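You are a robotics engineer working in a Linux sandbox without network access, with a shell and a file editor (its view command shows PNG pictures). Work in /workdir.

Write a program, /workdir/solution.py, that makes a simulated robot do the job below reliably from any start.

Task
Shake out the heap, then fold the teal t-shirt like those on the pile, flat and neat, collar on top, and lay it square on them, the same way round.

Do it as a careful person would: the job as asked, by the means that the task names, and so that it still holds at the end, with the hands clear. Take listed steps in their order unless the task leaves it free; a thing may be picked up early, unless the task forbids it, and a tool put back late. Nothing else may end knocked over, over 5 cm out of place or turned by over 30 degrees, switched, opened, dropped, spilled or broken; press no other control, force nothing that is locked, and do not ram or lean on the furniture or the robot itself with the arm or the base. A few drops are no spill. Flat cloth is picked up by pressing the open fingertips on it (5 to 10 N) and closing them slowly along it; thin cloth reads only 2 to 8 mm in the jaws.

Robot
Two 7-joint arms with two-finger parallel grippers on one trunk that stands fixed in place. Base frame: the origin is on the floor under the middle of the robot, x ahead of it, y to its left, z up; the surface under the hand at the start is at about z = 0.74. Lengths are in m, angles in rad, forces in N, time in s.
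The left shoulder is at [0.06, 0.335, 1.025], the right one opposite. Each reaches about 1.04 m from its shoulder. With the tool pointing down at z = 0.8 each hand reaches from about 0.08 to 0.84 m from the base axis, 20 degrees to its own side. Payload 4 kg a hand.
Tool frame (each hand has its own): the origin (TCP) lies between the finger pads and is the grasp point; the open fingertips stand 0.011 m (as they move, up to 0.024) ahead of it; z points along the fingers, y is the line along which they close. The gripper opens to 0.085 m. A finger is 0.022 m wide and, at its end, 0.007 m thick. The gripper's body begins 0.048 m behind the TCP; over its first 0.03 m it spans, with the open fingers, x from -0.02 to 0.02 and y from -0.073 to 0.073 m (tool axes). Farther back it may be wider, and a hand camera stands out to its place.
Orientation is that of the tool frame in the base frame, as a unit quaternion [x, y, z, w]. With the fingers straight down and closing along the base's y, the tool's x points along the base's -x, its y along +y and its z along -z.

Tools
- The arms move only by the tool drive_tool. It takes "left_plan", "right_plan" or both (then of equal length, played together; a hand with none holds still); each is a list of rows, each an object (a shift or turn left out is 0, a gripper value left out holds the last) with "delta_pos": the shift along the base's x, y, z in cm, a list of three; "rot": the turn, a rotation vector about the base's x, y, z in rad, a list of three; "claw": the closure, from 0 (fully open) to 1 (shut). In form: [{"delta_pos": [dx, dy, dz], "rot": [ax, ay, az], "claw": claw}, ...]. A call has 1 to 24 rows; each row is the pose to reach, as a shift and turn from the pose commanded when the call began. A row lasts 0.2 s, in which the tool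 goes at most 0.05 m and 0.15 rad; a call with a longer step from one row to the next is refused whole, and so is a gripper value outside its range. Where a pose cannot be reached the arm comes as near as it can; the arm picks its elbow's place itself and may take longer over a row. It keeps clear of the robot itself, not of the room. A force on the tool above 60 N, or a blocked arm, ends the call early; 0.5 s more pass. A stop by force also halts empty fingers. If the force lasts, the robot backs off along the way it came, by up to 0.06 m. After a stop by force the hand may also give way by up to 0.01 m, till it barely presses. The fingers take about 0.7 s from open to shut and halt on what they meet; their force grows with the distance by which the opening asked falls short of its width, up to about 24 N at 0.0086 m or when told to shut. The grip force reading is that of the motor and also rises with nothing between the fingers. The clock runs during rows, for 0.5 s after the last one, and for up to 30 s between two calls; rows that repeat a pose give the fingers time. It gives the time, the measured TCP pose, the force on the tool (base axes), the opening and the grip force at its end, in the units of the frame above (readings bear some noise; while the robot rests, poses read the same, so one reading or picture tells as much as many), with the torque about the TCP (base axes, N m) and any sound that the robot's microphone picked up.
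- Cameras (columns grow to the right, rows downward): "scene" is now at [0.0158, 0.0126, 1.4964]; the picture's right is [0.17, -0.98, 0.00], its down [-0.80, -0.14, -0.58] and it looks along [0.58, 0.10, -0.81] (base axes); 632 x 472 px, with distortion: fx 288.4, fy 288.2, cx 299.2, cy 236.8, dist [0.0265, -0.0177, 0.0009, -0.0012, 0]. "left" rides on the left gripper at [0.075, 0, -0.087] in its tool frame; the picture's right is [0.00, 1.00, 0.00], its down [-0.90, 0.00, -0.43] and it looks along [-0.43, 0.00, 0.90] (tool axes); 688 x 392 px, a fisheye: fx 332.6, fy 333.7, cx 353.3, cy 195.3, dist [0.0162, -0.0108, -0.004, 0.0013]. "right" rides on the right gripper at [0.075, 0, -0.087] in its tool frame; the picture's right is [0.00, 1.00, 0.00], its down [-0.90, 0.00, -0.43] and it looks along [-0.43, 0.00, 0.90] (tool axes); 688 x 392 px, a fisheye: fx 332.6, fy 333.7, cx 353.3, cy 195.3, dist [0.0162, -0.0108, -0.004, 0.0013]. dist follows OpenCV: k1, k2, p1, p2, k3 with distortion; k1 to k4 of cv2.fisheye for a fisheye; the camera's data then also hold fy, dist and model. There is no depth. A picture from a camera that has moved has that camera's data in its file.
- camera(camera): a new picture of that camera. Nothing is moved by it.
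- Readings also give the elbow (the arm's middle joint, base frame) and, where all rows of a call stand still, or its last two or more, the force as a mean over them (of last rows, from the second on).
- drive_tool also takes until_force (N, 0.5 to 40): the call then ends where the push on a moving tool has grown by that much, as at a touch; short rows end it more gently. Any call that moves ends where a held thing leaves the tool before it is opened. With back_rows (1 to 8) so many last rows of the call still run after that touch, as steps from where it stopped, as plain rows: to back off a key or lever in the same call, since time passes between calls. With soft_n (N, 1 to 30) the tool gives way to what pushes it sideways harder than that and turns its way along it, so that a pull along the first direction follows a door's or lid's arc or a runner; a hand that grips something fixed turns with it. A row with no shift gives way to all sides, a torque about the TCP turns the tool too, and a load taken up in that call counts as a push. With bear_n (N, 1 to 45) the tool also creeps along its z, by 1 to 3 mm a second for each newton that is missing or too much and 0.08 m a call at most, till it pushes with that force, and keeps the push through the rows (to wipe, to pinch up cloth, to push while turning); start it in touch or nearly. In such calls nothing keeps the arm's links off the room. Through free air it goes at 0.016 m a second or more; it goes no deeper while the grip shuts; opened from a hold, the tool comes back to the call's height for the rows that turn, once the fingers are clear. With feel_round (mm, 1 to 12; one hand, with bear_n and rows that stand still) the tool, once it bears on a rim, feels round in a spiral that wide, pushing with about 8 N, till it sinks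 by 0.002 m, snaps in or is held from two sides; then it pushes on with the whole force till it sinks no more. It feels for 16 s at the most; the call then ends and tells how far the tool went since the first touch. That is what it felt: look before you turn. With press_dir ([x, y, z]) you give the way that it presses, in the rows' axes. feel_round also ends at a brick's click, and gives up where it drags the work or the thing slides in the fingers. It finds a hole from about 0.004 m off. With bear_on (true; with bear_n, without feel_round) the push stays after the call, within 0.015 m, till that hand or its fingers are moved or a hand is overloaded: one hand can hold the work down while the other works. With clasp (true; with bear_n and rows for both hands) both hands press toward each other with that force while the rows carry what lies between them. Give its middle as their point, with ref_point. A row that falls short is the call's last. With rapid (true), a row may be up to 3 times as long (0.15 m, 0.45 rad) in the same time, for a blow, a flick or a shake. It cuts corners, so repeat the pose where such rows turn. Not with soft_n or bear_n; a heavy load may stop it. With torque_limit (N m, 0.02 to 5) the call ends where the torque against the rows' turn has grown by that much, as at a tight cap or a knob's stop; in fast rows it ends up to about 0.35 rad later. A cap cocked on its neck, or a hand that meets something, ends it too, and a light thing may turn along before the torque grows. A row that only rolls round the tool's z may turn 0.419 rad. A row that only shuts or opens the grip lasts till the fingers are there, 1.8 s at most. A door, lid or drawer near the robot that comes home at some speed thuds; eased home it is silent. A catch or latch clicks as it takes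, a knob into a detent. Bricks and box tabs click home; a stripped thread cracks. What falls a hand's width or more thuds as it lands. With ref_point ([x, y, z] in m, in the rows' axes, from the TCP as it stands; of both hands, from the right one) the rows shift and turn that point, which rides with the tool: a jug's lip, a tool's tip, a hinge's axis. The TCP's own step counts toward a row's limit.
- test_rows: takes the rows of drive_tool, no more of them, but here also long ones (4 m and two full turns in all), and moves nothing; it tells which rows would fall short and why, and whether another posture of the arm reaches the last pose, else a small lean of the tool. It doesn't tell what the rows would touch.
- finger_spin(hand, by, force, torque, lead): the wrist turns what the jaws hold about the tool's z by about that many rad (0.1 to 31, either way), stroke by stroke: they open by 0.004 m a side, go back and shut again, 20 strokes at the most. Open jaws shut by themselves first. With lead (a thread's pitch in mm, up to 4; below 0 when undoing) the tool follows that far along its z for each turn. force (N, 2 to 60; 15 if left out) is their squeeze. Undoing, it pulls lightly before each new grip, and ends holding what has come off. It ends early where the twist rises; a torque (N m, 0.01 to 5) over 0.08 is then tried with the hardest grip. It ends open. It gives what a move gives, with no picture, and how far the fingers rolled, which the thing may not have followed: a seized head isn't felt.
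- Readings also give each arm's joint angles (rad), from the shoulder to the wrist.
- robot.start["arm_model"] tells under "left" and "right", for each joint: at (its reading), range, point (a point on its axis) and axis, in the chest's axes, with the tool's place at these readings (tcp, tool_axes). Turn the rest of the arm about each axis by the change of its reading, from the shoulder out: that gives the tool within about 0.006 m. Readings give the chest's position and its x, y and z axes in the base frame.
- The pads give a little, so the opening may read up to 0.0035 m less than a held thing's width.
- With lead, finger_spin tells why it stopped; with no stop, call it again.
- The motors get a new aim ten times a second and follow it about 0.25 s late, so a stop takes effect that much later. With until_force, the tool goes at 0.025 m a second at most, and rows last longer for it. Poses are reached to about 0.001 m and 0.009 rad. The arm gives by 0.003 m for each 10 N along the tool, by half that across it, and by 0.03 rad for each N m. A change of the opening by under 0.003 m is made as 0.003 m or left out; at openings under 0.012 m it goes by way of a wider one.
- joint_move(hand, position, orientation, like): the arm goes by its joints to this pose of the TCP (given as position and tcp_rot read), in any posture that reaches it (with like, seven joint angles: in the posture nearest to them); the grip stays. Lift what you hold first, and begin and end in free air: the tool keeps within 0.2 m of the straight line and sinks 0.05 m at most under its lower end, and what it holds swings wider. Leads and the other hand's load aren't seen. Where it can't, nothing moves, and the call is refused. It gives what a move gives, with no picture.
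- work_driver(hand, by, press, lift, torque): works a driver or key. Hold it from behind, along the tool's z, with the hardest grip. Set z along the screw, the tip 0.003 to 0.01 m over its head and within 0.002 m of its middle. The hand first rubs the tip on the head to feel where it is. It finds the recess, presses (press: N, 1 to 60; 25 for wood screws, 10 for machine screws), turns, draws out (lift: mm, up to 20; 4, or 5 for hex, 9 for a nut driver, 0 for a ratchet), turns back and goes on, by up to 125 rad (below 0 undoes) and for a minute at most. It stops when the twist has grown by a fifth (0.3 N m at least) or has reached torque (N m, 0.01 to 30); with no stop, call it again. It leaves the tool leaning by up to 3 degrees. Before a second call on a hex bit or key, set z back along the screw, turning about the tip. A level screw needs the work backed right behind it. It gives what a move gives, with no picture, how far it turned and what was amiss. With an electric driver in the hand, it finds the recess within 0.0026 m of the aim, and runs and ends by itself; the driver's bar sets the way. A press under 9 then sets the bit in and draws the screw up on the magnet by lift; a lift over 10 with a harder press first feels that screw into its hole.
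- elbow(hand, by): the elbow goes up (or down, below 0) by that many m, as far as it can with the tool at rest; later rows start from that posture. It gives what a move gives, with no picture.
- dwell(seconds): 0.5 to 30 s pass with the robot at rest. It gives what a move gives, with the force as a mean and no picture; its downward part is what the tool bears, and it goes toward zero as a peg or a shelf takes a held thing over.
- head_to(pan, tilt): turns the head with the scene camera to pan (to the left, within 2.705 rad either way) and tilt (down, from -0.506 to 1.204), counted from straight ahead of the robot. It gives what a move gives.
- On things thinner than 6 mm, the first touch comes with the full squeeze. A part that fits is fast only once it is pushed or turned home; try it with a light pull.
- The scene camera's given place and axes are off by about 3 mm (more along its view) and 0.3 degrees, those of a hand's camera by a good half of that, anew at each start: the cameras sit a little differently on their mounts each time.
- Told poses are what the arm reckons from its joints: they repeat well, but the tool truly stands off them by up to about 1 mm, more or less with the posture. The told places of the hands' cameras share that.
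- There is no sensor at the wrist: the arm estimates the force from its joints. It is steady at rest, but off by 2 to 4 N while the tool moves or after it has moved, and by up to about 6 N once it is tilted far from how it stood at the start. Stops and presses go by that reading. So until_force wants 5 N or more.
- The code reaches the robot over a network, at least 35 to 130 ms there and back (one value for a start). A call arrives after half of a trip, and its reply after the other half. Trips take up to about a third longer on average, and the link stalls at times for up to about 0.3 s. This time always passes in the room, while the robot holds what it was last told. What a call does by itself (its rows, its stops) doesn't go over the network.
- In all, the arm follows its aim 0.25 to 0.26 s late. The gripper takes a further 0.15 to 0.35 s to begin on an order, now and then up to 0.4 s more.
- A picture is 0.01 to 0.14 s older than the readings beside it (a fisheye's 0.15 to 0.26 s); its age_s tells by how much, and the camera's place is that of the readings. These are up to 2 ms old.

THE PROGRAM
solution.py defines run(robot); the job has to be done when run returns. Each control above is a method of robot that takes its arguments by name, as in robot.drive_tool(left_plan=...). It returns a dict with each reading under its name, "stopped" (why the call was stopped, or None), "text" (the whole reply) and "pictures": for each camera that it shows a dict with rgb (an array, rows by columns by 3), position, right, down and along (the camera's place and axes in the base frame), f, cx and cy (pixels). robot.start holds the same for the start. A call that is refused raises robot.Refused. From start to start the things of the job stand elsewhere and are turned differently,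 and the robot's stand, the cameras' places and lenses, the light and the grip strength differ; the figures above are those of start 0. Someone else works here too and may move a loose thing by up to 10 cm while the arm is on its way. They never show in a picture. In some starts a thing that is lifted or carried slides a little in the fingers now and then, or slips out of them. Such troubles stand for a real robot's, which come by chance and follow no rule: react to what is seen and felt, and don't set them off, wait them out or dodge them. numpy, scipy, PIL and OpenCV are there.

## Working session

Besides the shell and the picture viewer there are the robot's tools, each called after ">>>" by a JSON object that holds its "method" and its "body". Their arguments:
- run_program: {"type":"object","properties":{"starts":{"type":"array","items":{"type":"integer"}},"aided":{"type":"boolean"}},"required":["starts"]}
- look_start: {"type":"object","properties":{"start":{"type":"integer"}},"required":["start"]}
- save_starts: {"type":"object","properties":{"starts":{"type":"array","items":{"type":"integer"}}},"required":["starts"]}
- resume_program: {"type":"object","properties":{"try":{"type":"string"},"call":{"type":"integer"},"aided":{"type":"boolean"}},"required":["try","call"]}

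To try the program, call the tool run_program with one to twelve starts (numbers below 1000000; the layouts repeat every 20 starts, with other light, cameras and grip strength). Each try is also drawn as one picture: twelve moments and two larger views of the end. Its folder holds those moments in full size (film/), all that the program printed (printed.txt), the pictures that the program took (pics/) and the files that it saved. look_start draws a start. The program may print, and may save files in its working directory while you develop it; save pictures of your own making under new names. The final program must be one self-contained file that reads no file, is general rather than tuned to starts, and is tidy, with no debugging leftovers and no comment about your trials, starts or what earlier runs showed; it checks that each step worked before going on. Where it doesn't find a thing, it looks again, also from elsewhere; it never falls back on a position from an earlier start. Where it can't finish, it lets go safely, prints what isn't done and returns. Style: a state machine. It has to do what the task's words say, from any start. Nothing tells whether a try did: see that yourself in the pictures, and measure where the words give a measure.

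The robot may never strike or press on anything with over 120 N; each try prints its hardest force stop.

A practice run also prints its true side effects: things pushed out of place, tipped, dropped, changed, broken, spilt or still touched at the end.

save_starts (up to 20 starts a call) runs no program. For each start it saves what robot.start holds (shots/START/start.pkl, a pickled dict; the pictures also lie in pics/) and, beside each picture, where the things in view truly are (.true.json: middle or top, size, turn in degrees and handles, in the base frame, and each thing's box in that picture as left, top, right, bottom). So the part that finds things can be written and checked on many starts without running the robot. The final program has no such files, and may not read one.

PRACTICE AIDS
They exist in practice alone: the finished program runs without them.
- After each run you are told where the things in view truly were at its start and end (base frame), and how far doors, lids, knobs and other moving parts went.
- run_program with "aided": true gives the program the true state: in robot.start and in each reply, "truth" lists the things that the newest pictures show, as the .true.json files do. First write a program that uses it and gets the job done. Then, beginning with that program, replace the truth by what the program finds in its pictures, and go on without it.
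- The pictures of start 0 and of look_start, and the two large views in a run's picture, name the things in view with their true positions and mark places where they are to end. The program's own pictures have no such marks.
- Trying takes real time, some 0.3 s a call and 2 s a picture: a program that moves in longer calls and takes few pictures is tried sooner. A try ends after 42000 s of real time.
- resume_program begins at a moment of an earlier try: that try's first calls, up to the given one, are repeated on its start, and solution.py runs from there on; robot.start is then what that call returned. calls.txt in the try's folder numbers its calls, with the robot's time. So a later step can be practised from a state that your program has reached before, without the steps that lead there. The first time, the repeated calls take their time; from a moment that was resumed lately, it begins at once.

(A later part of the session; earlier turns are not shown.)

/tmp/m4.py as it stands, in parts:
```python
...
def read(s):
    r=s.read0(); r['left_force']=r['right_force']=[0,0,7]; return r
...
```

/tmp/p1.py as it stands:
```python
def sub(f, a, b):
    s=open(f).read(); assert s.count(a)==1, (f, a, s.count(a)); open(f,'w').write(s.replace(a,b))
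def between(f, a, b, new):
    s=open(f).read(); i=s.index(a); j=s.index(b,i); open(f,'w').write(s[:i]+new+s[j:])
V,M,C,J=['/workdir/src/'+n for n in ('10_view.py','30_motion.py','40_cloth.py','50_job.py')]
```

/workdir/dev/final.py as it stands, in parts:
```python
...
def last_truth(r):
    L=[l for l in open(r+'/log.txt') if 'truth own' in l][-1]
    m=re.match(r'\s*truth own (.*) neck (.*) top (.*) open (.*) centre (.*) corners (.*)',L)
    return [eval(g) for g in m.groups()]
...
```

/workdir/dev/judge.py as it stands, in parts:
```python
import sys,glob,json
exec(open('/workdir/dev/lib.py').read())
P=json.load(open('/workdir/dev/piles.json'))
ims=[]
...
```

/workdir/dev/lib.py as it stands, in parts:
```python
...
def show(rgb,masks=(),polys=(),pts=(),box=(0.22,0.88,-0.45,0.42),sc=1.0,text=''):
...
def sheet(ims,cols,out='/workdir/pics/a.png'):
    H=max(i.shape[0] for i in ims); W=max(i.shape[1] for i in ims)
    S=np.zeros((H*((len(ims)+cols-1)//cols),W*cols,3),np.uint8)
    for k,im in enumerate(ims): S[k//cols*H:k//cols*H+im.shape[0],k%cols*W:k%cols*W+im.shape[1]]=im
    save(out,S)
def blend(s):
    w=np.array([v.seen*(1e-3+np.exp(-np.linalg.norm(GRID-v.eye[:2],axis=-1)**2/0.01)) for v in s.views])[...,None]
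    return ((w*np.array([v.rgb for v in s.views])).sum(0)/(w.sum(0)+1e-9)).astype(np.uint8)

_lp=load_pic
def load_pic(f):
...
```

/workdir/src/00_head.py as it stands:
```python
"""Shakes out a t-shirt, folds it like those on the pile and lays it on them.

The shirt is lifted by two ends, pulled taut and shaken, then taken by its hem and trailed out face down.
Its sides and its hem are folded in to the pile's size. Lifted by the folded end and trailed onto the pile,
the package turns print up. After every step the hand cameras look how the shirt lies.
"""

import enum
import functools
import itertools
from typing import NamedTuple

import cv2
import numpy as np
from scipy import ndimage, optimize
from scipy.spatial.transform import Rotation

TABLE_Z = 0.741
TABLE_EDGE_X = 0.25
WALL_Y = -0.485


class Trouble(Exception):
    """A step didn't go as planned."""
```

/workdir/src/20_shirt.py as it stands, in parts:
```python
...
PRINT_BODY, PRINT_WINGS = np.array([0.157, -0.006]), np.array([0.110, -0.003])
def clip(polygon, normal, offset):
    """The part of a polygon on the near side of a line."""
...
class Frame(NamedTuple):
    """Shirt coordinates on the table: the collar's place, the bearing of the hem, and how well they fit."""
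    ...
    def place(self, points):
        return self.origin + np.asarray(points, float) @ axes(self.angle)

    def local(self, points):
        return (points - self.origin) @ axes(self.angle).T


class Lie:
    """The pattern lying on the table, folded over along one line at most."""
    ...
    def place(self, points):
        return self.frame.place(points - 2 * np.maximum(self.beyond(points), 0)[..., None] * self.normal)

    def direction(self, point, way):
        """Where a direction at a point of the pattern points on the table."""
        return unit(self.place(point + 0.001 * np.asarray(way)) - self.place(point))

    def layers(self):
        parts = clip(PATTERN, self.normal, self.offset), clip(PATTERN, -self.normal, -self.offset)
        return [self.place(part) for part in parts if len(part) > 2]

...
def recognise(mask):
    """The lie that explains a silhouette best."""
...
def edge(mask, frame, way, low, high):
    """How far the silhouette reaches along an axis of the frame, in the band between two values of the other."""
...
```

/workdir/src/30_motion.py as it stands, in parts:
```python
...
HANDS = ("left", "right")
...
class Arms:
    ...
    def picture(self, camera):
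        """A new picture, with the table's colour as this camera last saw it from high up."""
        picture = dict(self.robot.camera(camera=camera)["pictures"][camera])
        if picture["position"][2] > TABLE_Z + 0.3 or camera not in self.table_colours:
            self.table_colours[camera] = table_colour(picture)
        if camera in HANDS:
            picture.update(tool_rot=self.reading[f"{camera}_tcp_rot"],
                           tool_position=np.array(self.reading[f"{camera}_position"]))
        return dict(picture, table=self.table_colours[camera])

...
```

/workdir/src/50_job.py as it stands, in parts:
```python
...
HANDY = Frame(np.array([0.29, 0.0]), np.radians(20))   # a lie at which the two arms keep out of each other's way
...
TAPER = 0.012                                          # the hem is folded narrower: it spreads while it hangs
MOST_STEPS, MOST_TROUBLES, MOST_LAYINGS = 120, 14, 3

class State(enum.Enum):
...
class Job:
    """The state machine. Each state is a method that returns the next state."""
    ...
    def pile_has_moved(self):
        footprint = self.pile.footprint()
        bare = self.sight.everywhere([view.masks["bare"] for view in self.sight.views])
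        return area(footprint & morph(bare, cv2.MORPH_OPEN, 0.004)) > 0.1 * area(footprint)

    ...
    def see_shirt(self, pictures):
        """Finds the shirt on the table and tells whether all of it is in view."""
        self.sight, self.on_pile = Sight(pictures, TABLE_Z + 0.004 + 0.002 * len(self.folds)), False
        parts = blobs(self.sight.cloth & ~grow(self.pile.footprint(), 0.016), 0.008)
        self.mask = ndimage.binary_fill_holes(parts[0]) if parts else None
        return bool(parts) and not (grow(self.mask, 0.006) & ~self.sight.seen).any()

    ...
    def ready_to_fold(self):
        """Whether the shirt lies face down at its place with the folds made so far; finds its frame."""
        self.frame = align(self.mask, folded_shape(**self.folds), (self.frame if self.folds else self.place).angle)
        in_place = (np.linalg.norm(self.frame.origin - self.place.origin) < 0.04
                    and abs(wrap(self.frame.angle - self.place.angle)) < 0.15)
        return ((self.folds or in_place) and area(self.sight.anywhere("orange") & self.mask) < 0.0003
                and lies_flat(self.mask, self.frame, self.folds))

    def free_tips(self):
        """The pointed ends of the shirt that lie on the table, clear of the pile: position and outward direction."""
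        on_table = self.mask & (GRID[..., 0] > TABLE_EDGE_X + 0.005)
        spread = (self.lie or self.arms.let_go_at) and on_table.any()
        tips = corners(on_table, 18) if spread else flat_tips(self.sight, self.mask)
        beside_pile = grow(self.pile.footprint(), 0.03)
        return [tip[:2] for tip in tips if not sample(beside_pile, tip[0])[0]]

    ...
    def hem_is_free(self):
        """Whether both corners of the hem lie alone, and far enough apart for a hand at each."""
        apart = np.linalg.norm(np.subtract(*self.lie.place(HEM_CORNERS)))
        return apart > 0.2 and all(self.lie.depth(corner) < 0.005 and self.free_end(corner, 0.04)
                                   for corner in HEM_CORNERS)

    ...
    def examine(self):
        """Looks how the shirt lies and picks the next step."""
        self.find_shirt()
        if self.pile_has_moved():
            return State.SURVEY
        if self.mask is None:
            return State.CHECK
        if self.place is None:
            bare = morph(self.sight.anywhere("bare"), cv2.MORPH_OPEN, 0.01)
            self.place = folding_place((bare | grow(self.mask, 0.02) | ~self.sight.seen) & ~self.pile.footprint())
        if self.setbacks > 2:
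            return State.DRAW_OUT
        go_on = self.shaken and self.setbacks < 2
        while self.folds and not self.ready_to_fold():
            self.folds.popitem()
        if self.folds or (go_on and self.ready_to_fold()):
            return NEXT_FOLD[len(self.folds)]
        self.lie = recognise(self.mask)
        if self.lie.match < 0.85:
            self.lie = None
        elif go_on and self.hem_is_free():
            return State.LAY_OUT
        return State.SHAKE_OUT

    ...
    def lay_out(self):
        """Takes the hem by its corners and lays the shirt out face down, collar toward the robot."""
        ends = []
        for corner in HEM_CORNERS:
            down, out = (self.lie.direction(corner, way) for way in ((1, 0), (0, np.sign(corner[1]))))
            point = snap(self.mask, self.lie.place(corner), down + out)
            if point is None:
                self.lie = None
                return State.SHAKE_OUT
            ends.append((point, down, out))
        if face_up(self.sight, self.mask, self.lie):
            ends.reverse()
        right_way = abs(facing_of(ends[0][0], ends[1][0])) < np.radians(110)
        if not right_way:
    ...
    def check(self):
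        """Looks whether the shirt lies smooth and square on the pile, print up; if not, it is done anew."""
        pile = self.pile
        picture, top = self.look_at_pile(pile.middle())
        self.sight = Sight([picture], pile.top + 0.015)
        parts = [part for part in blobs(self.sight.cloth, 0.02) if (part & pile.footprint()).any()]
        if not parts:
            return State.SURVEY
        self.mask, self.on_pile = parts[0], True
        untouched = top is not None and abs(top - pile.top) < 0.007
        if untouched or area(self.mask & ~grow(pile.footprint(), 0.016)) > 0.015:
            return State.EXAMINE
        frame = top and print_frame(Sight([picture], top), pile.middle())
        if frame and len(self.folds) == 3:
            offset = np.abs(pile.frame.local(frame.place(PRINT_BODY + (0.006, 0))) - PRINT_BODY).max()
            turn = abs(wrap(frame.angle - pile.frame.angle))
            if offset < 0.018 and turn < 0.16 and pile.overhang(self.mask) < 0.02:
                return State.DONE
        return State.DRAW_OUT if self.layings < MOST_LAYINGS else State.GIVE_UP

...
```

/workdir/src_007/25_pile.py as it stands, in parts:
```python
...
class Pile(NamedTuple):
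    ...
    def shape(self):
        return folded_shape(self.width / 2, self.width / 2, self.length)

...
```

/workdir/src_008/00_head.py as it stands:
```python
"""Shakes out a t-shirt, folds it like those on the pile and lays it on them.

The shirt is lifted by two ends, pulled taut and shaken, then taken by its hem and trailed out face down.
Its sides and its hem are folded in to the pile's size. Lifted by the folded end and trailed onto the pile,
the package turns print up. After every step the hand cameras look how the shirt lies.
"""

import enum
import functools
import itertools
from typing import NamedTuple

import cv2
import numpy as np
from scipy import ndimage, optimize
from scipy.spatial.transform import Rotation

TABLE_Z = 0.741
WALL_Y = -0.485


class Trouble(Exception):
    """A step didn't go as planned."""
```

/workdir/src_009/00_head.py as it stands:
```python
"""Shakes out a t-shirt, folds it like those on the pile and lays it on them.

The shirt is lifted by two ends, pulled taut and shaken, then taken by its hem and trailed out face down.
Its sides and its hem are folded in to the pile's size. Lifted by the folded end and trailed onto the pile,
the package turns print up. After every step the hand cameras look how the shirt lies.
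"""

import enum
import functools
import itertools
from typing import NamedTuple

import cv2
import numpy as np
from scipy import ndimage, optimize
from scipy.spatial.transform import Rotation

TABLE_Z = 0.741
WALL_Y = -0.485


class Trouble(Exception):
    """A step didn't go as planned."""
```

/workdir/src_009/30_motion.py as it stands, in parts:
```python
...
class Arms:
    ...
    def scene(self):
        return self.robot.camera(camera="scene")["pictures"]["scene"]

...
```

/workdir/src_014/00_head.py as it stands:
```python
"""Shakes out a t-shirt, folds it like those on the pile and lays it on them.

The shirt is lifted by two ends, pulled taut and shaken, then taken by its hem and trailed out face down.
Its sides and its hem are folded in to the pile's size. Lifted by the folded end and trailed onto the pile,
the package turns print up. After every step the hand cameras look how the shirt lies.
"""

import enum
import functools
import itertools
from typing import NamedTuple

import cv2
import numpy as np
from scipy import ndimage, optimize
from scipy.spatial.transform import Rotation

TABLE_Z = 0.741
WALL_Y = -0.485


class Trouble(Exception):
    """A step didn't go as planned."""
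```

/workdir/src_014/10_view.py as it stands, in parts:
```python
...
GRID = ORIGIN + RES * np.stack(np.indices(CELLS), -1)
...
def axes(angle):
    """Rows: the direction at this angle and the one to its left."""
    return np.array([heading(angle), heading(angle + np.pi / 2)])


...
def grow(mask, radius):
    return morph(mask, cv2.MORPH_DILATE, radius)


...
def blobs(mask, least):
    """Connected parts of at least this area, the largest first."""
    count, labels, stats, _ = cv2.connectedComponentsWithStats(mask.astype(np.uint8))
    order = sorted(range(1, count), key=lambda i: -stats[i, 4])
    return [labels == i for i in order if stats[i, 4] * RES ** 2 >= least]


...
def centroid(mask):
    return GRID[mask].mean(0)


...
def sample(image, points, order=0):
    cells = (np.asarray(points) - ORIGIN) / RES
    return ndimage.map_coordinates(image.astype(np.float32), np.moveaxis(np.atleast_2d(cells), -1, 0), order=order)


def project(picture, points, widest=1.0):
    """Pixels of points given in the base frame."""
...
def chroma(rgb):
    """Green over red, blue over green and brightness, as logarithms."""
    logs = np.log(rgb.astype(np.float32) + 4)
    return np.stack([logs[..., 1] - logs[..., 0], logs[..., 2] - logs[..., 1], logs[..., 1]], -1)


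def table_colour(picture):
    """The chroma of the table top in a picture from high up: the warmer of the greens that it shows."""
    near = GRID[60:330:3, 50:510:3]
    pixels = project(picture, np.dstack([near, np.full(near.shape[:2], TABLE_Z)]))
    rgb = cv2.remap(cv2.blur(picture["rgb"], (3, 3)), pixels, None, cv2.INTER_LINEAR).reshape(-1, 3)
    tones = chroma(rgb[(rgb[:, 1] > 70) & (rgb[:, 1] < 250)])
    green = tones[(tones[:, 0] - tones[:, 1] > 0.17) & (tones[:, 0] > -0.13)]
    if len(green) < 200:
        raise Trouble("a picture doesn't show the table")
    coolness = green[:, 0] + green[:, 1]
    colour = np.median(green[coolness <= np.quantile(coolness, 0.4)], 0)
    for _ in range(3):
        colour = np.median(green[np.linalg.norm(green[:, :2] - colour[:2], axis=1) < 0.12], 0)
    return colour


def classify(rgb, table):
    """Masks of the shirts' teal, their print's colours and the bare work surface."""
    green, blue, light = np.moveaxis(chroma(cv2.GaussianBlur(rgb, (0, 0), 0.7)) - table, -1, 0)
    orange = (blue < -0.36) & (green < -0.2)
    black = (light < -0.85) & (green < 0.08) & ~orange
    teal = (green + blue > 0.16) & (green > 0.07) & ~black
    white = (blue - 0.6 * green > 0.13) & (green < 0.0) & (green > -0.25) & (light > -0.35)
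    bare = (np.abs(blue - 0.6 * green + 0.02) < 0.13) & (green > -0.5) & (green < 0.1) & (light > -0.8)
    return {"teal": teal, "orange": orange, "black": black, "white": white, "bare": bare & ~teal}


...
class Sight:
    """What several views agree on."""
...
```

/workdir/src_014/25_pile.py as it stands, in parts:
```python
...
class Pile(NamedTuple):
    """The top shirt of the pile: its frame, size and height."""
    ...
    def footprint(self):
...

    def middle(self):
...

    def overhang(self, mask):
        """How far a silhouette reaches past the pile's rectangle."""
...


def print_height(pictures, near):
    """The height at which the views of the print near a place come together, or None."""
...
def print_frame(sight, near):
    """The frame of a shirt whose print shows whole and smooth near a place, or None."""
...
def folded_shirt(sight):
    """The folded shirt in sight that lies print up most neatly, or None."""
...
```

View /workdir/pics/a.png

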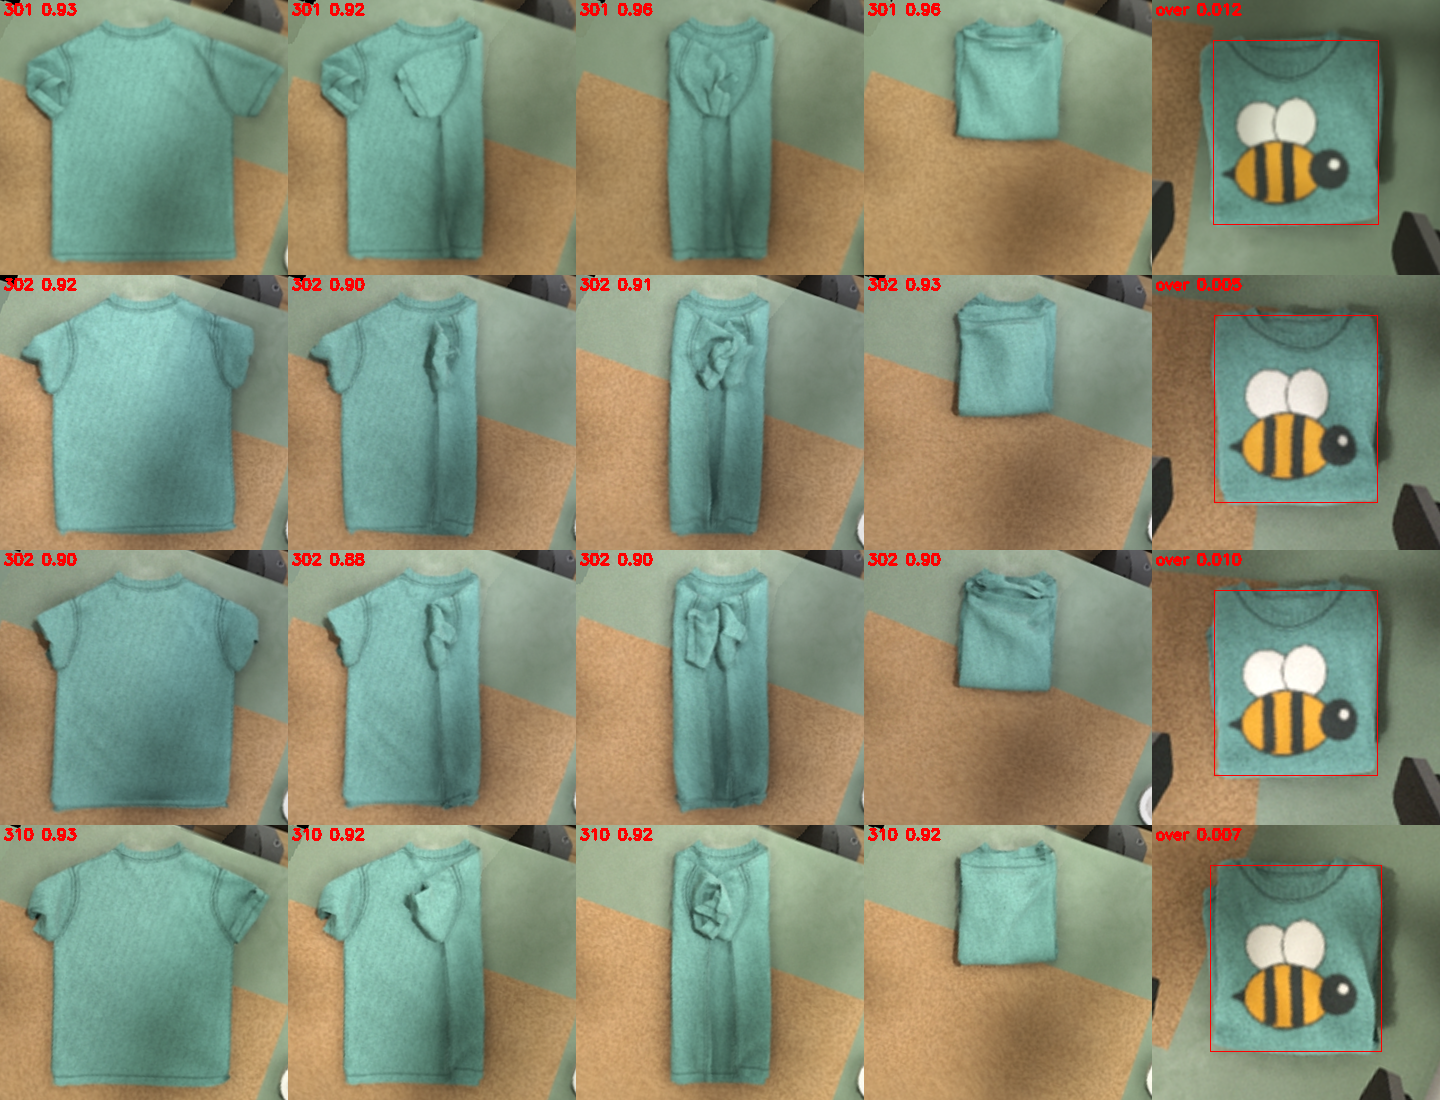

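```bash
cd /workdir && cat > /tmp/k2.py <<'E'
import sys,glob,pickle,json,re
exec(open('/workdir/dev/lib.py').read())
P=json.load(open('/workdir/dev/piles.json'))
for r in sys.argv[1:]:
    x,y,a=P[str(int(r.split('start')[1])%20)]; A=axes(a+np.pi); loc=lambda p:(np.atleast_2d(p)[:,:2]-(x,y))@A.T
    S=[s for s in (pickle.load(open(f,'rb')) for f in sorted(glob.glob(f'{r}/s*.pkl'))) if s['tag']=='after check']
    L=open(r+'/log.txt').read().split('\n'); T=[]; last=None
    for k,l in enumerate(L):
        if 'truth own' in l: last=l
        if l.startswith('== after check'): T.append((last,L[k-1]))
    for s,(l,res) in zip(S,T):
        if 'EXAMINE' in res or s['mask'] is None: continue
        own,neck,top,op,c,cor=[eval(g) for g in re.match(r'\s*truth own (.*) neck (.*) top (.*) open (.*) centre (.*) corners (.*)',l).groups()]
        pile=Pile(Frame(*s['pile'][0]),*s['pile'][1:]); pf=print_frame(Sight(s['pictures'],pile.top+0.027),pile.middle()); C=loc(cor)
        Q=pile.frame.local(GRID[s['mask']]); e=[edge(s['mask'],pile.frame,w,*b) for w,b in (((-1,0),(-.06,.06)),((1,0),(-.06,.06)))]
        print(r[-3:],res[4:8],'top',top,'neck',loc(neck)[0],'z %.3f'%neck[2],'ctr',loc(c)[0],'u',np.sort(C[:,0])[[0,3]],'v',np.sort(C[:,1])[[0,3]],'print',pf and pile.frame.local(pf.place(PRINT_BODY+(0.006,0)))-PRINT_BODY,'ov %.3f'%pile.overhang(s['mask']))
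E
python /tmp/k2.py runs/013_start1[01]* | head -6; python /tmp/k2.py runs/022_start30* runs/022_start31[029]
```

```text
104 DONE top 0.817 neck [-0.093 -0.009] z 0.782 ctr [ 0.006 -0.   ] u [-0.095  0.093] v [-0.077  0.099] print [-0.008 -0.011] ov 0.017
106 DONE top 0.814 neck [-0.077 -0.001] z 0.783 ctr [0.015 0.001] u [-0.08   0.098] v [-0.091  0.082] print [-0.001 -0.004] ov 0.014
107 DONE top 0.816 neck [-0.09 -0.  ] z 0.782 ctr [0.008 0.001] u [-0.072  0.093] v [-0.093  0.095] print [-0.009 -0.01 ] ov 0.013
110 DONE top 0.818 neck [-0.089  0.008] z 0.782 ctr [0.009 0.005] u [-0.08   0.097] v [-0.076  0.088] print [-0.003  0.002] ov 0.009
112 GIVE top 0.815 neck [-0.1    0.003] z 0.781 ctr [0.002 0.002] u [-0.083  0.09 ] v [-0.096  0.102] print [-0.006 -0.01 ] ov 0.021
119 GIVE top 0.812 neck [-0.099  0.013] z 0.781 ctr [0.006 0.009] u [-0.094  0.092] v [-0.079  0.084] print [-0.018 -0.005] ov 0.022
301 DRAW top 0.818 neck [-0.101 -0.012] z 0.780 ctr [-0.    -0.002] u [-0.097  0.093] v [-0.087  0.084] print [-0.02  -0.014] ov 0.012
301 DONE top 0.819 neck [-0.095 -0.006] z 0.782 ctr [ 0.008 -0.003] u [-0.091  0.087] v [-0.101  0.086] print [-0.006 -0.002] ov 0.018
302 DRAW top 0.82 neck [-0.103  0.004] z 0.776 ctr [0.    0.004] u [-0.101  0.084] v [-0.077  0.079] print [-0.02  -0.005] ov 0.005
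302 DRAW top 0.817 neck [-0.102 -0.005] z 0.777 ctr [0. 0.] u [-0.101  0.088] v [-0.079  0.079] print [-0.019 -0.006] ov 0.010
303 DONE top 0.817 neck [-0.083  0.006] z 0.782 ctr [0.014 0.001] u [-0.084  0.095] v [-0.083  0.082] print [-0.002 -0.011] ov 0.010
306 DONE top 0.822 neck [-0.086 -0.002] z 0.782 ctr [0.013 0.005] u [-0.091  0.099] v [-0.069  0.083] print [-0.012 -0.007] ov 0.010
308 DONE top 0.816 neck [-0.088 -0.002] z 0.782 ctr [0.008 0.004] u [-0.091  0.095] v [-0.076  0.088] print [-0.007 -0.003] ov 0.010
309 DONE top 0.816 neck [-0.094 -0.005] z 0.784 ctr [ 0.005 -0.002] u [-0.089  0.089] v [-0.091  0.082] print [-0.006 -0.012] ov 0.015
309 DONE top 0.817 neck [-0.098 -0.026] z 0.782 ctr [ 0.003 -0.005] u [-0.095  0.093] v [-0.089  0.078] print [-0.014 -0.012] ov 0.010
310 DRAW top 0.818 neck [-0.1    0.001] z 0.780 ctr [0.002 0.005] u [-0.098  0.089] v [-0.076  0.083] print [-0.021 -0.005] ov 0.007
312 DONE top 0.82 neck [-0.093 -0.008] z 0.782 ctr [ 0.009 -0.002] u [-0.085  0.093] v [-0.094  0.086] print [-0.003 -0.014] ov 0.015
319 DONE top 0.818 neck [-0.098  0.002] z 0.782 ctr [0.005 0.005] u [-0.097  0.087] v [-0.075  0.083] print [-0.017 -0.001] ov 0.011
319 DONE top 0.82 neck [-0.097 -0.011] z 0.782 ctr [0.01  0.002] u [-0.088  0.096] v [-0.086  0.084] print [-0.003 -0.015] ov 0.010
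```

```bash
cd /workdir && grep -B4 -A7 "TROUBLE in lay_out" runs/022_start310/log.txt | grep -v "truth\|^==" | sed -e 's/ real.*//' | cut -c1-330
```

```text
#297 pinch/drive t=820.8 L p[0.595 0.244 0.769] F[ 0. -0.  0.] o0.0019 g39 ey0.27 j7 -2.0 R p[0.673 0.045 0.769] F[ 0. -0. -1.] o0.0027 g37 ey-0.09 j7 -1.4
#298 lay_out/drive t=826.2 L p[0.595 0.256 0.881] F[  4. -22.  -2.] o0.0019 g39 ey0.29 j7 -1.9 R p[0.667 0.034 0.879] F[-4. 21. -0.] o0.0023 g36 ey-0.15 j7 1.4
TROUBLE in lay_out a hand didn't get to its place (it fell short)
#299 release/drive t=828.4 L p[0.592 0.273 0.929] F[-1. -0. -1.] o0.0300 g0 ey0.29 j7 -1.9 R p[0.674 0.016 0.878] F[ 2. -1. -1.] o0.0023 g36 ey-0.15 j7 1.4
TROUBLE in recover a hand didn't get to its place (it fell short)
#300 release/drive t=829.6 L p[0.592 0.272 0.979] F[-0.  0. -0.] o0.0300 g0 ey0.29 j7 -1.9 R p[0.674 0.016 0.878] F[ 2. -2. -1.] o0.0023 g37 ey-0.15 j7 1.4
```

```bash
cd /workdir && cat > /tmp/k3.py <<'E'
import sys,glob,pickle,json,re
exec(open('/workdir/dev/lib.py').read())
ims=[]
for r in sys.argv[1:]:
    r,lo,hi=r.split(':')
    L=open(f'/workdir/runs/{r}/log.txt').read().split('\n')
    blocks=[]; cur=[]
    for l in L:
        cur.append(l)
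        if l.startswith('== ') and "{'pile'" in l: blocks.append(cur); cur=[]
    S=[pickle.load(open(f,'rb')) for f in sorted(glob.glob(f'/workdir/runs/{r}/s*.pkl'))]
    k=0
    for i,s in enumerate(S[:-1]):
        if s['tag']!='after examine' or s['folds'] or s['mask'] is None: continue
        k+=1
        if not int(lo)<=k<=int(hi): continue
        g=[eval(l.split('grips')[1]) for b in blocks[i+1:i+3] for l in b if l.startswith('   grips')][:1]
        own=eval(re.match(r'\s*truth own (.*) neck',[l for b in blocks[:i+1] for l in b if 'truth own' in l][-1]).group(1))
        m=re.search(r"lie \(array.*, np.float64\(([\d.]+)\)\)|lie \(array.*\), ([\d.]+)\)",blocks[i][-1]); nxt=blocks[i][-2][4:]
        sq=[np.array(o[:2])+(0.008 if j<2 else 0.004)*np.array([[1,1],[1,-1],[-1,-1],[-1,1]]) for j,o in enumerate(own)]
        im=show(blend(Sight(s['pictures'][:2],s['z'])),polys=Lie(*s['lie']).layers() if s['lie'] is not None else (),pts=list(g[0].values()) if g else (),box=(0.2,0.8,-0.2,0.38),sc=0.41,text='%s/%d %s %s'%(r[-3:],k,nxt[:5],(m.group(1) or m.group(2)) if m else ''))
        for j,o in enumerate(own): cv2.putText(im,'HHSS'[j],(int((0.38-o[1])*410)-4,int((0.8-o[0])*410)+4),0,0.4,(0,0,0) if j<2 else (160,0,160),1)
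        ims.append(im)
sheet(ims,8)
E
python /tmp/k3.py 022_start302:6:13 022_start310:2:9 022_start309:4:11 022_start310:12:19
```

```text
(no output)
```

View /workdir/pics/a.png

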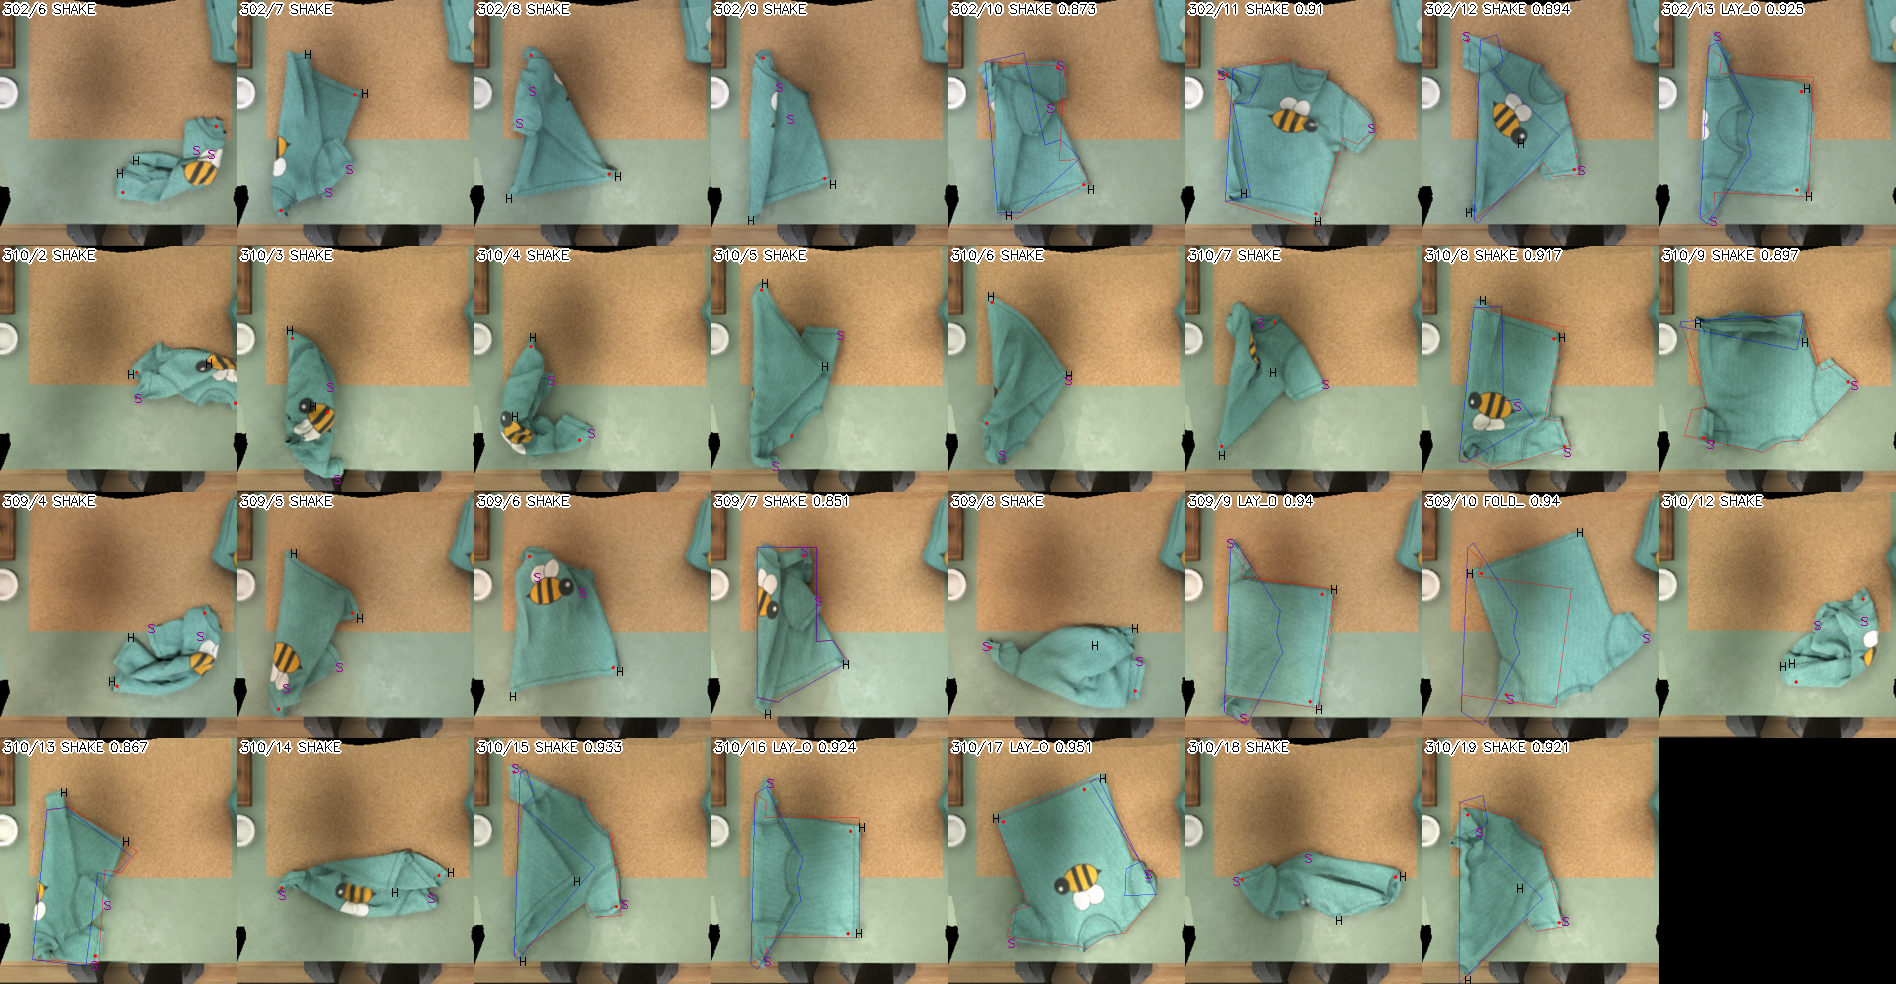

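```bash
cd /workdir && python - <<'E'
exec(open('/tmp/p1.py').read())
H='/workdir/src/00_head.py'
sub(H,"TABLE_EDGE_X = 0.25\n","TABLE_EDGE_X = 0.25\nFAR_X = 0.82                                  # the hands don't work farther out\n")
between(V,"def table_colour(picture):","def classify(",'''def table_colour(picture, last=None):
    """The chroma of the green table top: near the last one, or else like most of the strip along its near edge."""
    places = GRID[60:330:3, 50:510:3]
    pixels = project(picture, np.dstack([places, np.full(places.shape[:2], TABLE_Z)]))
    rgb = cv2.remap(cv2.blur(picture["rgb"], (3, 3)), pixels, None, cv2.INTER_LINEAR)
    tones = chroma(rgb)
    green = (rgb[..., 1] > 70) & (rgb[..., 1] < 250) & (tones[..., 0] - tones[..., 1] > 0.17)
    colour = last
    for _ in range(4):
        if colour is None:
            alike = green & (places[..., 0] < TABLE_EDGE_X + 0.18)
        else:
            alike = green & (np.linalg.norm(tones[..., :2] - colour[:2], axis=-1) < 0.12)
        if alike.sum() > 200:
            colour = np.median(tones[alike], 0)
    if colour is None:
        raise Trouble("a picture doesn't show the table")
    return colour


''')
sub(M,"self.table_colours[camera] = table_colour(picture)","self.table_colours[camera] = table_colour(picture, self.table_colours.get(camera))")
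sub(J,'''        parts = blobs(self.sight.cloth & ~grow(self.pile.footprint(), 0.016), 0.008)
''','''        parts = [part for part in blobs(self.sight.cloth & ~grow(self.pile.footprint(), 0.016), 0.008)
                 if TABLE_EDGE_X < centroid(part)[0] < FAR_X]
''')
sub(J,'''        if self.mask is None:
            return State.CHECK
''','''        if self.mask is None:
            self.troubles.append("the shirt isn't on the table")
            return State.CHECK
''')
sub(J,'''        return [tip[:2] for tip in tips if not sample(beside_pile, tip[0])[0]]''','''        return [tip[:2] for tip in tips if tip[0][0] < FAR_X and not sample(beside_pile, tip[0])[0]]''')
sub(J,'''            down, out = (self.lie.direction(corner, way) for way in ((1, 0), (0, np.sign(corner[1]))))
''','''            inside = corner - 0.025 * np.sign(corner)
            down, out = (self.lie.direction(inside, way) for way in ((1, 0), (0, np.sign(corner[1]))))
''')
sub(J,"frame.place(PRINT_BODY + (0.006, 0))) - PRINT_BODY).max()","frame.place(PRINT_BODY + PRINT_SHIFT)) - PRINT_BODY).max()")
sub(J,"if offset < 0.018 and turn < 0.16 and pile.overhang(self.mask) < 0.02:","if offset < 0.022 and turn < 0.16 and pile.overhang(self.mask) < 0.021:")
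sub(J,"MOST_STEPS, MOST_TROUBLES","PRINT_SHIFT = np.array([0.016, 0.006])                 # from its print to that of the pile, with their edges flush\nMOST_STEPS, MOST_TROUBLES")
E
cat > /tmp/t1.py <<'E'
exec(open('/workdir/dev/lib.py').read())
ns={}
for f in ('00_head','10_view'): exec(open(f'/workdir/src_014/{f}.py').read(),ns)
old=ns['table_colour']
bad=0;n=0;worst=[]
for r in sorted(glob.glob('/workdir/runs/0[012][0-9]_*')):
    last={}; first={}
    fs=sorted(glob.glob(r+'/pics/*.png'),key=lambda f:int(f.split('/')[-1].split('_')[0]))
    if not any(r.split('/')[-1].startswith(k) for k in ('009','013','014','022')): continue
    for f in fs[3:60]:
        cam=f.split('_')[-1][:-4]; p=_lp(f)
        if p['position'][2]<=TABLE_Z+0.3 and cam in last: continue
        last[cam]=table_colour(p,last.get(cam)); first.setdefault(cam,last[cam]); n+=1
        try: o=old(p)
        except Exception: o=np.zeros(3)
        d=np.linalg.norm((o-last[cam])[:2]); drift=np.linalg.norm((first[cam]-last[cam])[:2]); worst.append(drift)
        if d>0.03 or drift>0.04:
            bad+=1
            if bad<14 or 'start315' not in r: print(f[14:],'old',o,'new',last[cam],'drift %.3f'%drift)
print(n,bad,max(worst))
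D=[]
for f in sorted(glob.glob('/workdir/shots/*/pics/*scene.png')):
    p=_lp(f); a,b=old(p),table_colour(p); D.append(np.linalg.norm((a-b)[:2]))
    if D[-1]>0.03: print(f,a,b)
print(len(D),max(D))
E
python /tmp/t1.py | cut -c1-150 | tail -40
```

```text
022_start315/pics/014_right.png old [-0.093 -0.269  5.05 ] new [ 0.243 -0.09   5.05 ] drift 0.007
022_start315/pics/022_right.png old [-0.093 -0.27   4.997] new [ 0.245 -0.091  4.997] drift 0.008
022_start315/pics/030_right.png old [-0.094 -0.27   4.997] new [ 0.245 -0.091  5.004] drift 0.007
022_start315/pics/045_right.png old [-0.093 -0.27   5.069] new [ 0.244 -0.092  5.069] drift 0.008
022_start315/pics/053_right.png old [ 0.036 -0.17   5.13 ] new [ 0.242 -0.091  5.13 ] drift 0.006
022_start315/pics/072_right.png old [-0.094 -0.269  5.056] new [ 0.242 -0.091  5.056] drift 0.007
022_start315/pics/080_right.png old [-0.092 -0.269  5.011] new [ 0.244 -0.091  5.011] drift 0.008
022_start315/pics/088_right.png old [-0.094 -0.269  5.063] new [ 0.243 -0.091  5.063] drift 0.007
022_start315/pics/104_right.png old [-0.093 -0.269  5.017] new [ 0.244 -0.092  5.017] drift 0.009
022_start315/pics/112_right.png old [-0.093 -0.27   4.977] new [ 0.246 -0.091  4.977] drift 0.008
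022_start315/pics/120_right.png old [ 0.022 -0.181  5.1  ] new [ 0.243 -0.092  5.088] drift 0.008
1453 11 0.027623408
80 0.0
```

```bash
cd /workdir && cat > /tmp/t2.py <<'E'
import json,types
exec(open('/workdir/dev/lib.py').read())
P=json.load(open('/workdir/dev/piles.json')); rng=np.random.default_rng(int(sys.argv[1]))
def evaluate(r,gains):
    fs=sorted(glob.glob(r+'/pics/*.png'))[3:]; last={}; pics=[]
    for f in fs:
        cam=f.split('_')[-1][:-4]; p=dict(load_pic(f)); p['rgb']=np.clip(p['rgb']*gains[cam],0,255).astype(np.uint8); p['cam']=cam
        if p['position'][2]>TABLE_Z+0.3 or cam not in last: last[cam]=table_colour(p,last.get(cam))
        p['table']=last[cam]; pics.append(p)
    out={}; x,y,a=P[str(int(r.split('start')[1])%20)]
    pile=folded_shirt(Sight(pics[:4],TABLE_Z+0.035)); out['rough']=pile and np.linalg.norm(pile.middle()-(x,y))
    top=print_height(pics[4:6],np.array([x,y])); s=top and Sight(pics[4:5],top); pile=s and print_frame(s,np.array([x,y])) and folded_shirt(s)
    out['pile']=pile and (np.linalg.norm(pile.middle()-(x,y)),pile.width,pile.length,pile.top)
    if not pile: return out
    looks=[pics[i:i+2] for i in range(6,len(pics)-1) if pics[i]['cam']=='left' and pics[i+1]['cam']=='right' and abs(pics[i]['position'][0]-0.45)<0.012 and pics[i]['position'][2]>1.2]
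    job=Job.__new__(Job); job.pile=pile; job.folds={}; job.arms=types.SimpleNamespace(let_go_at=[]); job.place=HANDY; job.lie=None
    F=[{},{'left':0.083},{'left':0.083,'right':0.083},{'left':0.083,'right':0.083,'length':0.192}]; ok=[]
    for k,l in enumerate(looks[-4:]):
        job.folds=F[k]; job.see_shirt(l); job.frame=HANDY; ok.append(bool(job.ready_to_fold()) and not job.pile_has_moved())
    job.folds={}; job.see_shirt(looks[-5]); job.lie=recognise(job.mask); ok.append(job.lie.match>0.85 and job.hem_is_free())
    top=print_height(pics[-2:],pile.middle()); s=Sight(pics[-2:-1],pile.top+0.015); m=[b for b in blobs(s.cloth,0.02) if (b&pile.footprint()).any()]
    ok.append(bool(top and print_frame(Sight(pics[-2:-1],top),pile.middle())) and bool(m) and pile.overhang(m[0])<0.021)
    out['ok']=ok; out['casts']=[np.round(last[c][:2],2).tolist()+[round(float(last[c][2]),1)] for c in HANDS]; return out
for r in sorted(glob.glob('/workdir/runs/014_*')):
    if r[-3:] in ('207','211'): continue
    g={c:np.exp(rng.uniform(-0.12,0.12,3)*(1,0,1)+rng.uniform(-0.22,0.15)) for c in ('left','right','scene')}
    o=evaluate(r,g); print(r[-3:],'OK ' if o.get('ok') and all(o['ok']) else 'BAD',np.array(o['pile'] or 0),[int(b) for b in o.get('ok',[])],o.get('casts') or g)
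E
(python /tmp/t2.py 1 > /tmp/o1.txt & python /tmp/t2.py 2 > /tmp/o2.txt; wait; cat /tmp/o1.txt /tmp/o2.txt | cut -c1-200)
```

```text
200 OK  [0.003 0.164 0.184 0.781] [1, 1, 1, 1, 1, 1] [[0.10000000149011612, -0.27000001072883606, 5.1], [0.07999999821186066, -0.14000000059604645, 5.0]]
204 OK  [0.004 0.168 0.186 0.78 ] [1, 1, 1, 1, 1, 1] [[0.15000000596046448, -0.23000000417232513, 4.9], [0.20000000298023224, -0.25, 4.6]]
205 OK  [0.002 0.168 0.189 0.778] [1, 1, 1, 1, 1, 1] [[-0.019999999552965164, -0.2199999988079071, 4.7], [0.17000000178813934, -0.17000000178813934, 4.8]]
208 OK  [0.003 0.168 0.188 0.775] [1, 1, 1, 1, 1, 1] [[0.2199999988079071, -0.25, 4.9], [0.07999999821186066, -0.1899999976158142, 5.0]]
200 OK  [0.003 0.163 0.184 0.781] [1, 1, 1, 1, 1, 1] [[0.1599999964237213, -0.10999999940395355, 4.8], [0.009999999776482582, -0.2800000011920929, 4.9]]
204 OK  [0.005 0.169 0.187 0.78 ] [1, 1, 1, 1, 1, 1] [[0.11999999731779099, -0.20000000298023224, 4.9], [0.009999999776482582, -0.20999999344348907, 4.6]]
205 OK  [0.002 0.167 0.188 0.778] [1, 1, 1, 1, 1, 1] [[0.11999999731779099, -0.23000000417232513, 4.9], [0.18000000715255737, -0.25, 5.0]]
208 OK  [0.003 0.168 0.188 0.776] [1, 1, 1, 1, 1, 1] [[0.10999999940395355, -0.15000000596046448, 5.0], [0.03999999910593033, -0.15000000596046448, 5.0]]
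209 BAD [0.002 0.162 0.187 0.787] [1, 1, 0, 1, 1, 1] [[0.20000000298023224, -0.15000000596046448, 4.9], [0.029999999329447746, -0.20000000298023224, 5.1]]
212 OK  [0.002 0.164 0.186 0.781] [1, 1, 1, 1, 1, 1] [[0.1899999976158142, -0.18000000715255737, 4.8], [0.2199999988079071, -0.27000001072883606, 5.0]]Traceback (most recent call last):
  File "/tmp/t2.py", line 27, in <module>
    o=evaluate(r,g); print(r[-3:],'OK ' if o.get('ok') and all(o['ok']) else 'BAD',np.array(o['pile'] or 0),[int(b) for b in o.get('ok',[])],o.get('casts') or g)
  File "/tmp/t2.py", line 8, in evaluate
    if p['position'][2]>TABLE_Z+0.3 or cam not in last: last[cam]=table_colour(p,last.get(cam))
                                                                  ~~~~~~~~~~~~^^^^^^^^^^^^^^^^^
  File "/workdir/src/10_view.py", line 139, in table_colour
    raise Trouble("a picture doesn't show the table")
Trouble: a picture doesn't show the table
Traceback (most recent call last):
  File "/tmp/t2.py", line 27, in <module>
    o=evaluate(r,g); print(r[-3:],'OK ' if o.get('ok') and all(o['ok']) else 'BAD',np.array(o['pile'] or 0),[int(b) for b in o.get('ok',[])],o.get('casts') or g)
  File "/tmp/t2.py", line 8, in evaluate
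    if p['position'][2]>TABLE_Z+0.3 or cam not in last: last[cam]=table_colour(p,last.get(cam))
                                                                  ~~~~~~~~~~~~^^^^^^^^^^^^^^^^^
  File "/workdir/src/10_view.py", line 139, in table_colour
    raise Trouble("a picture doesn't show the table")
Trouble: a picture doesn't show the table
```

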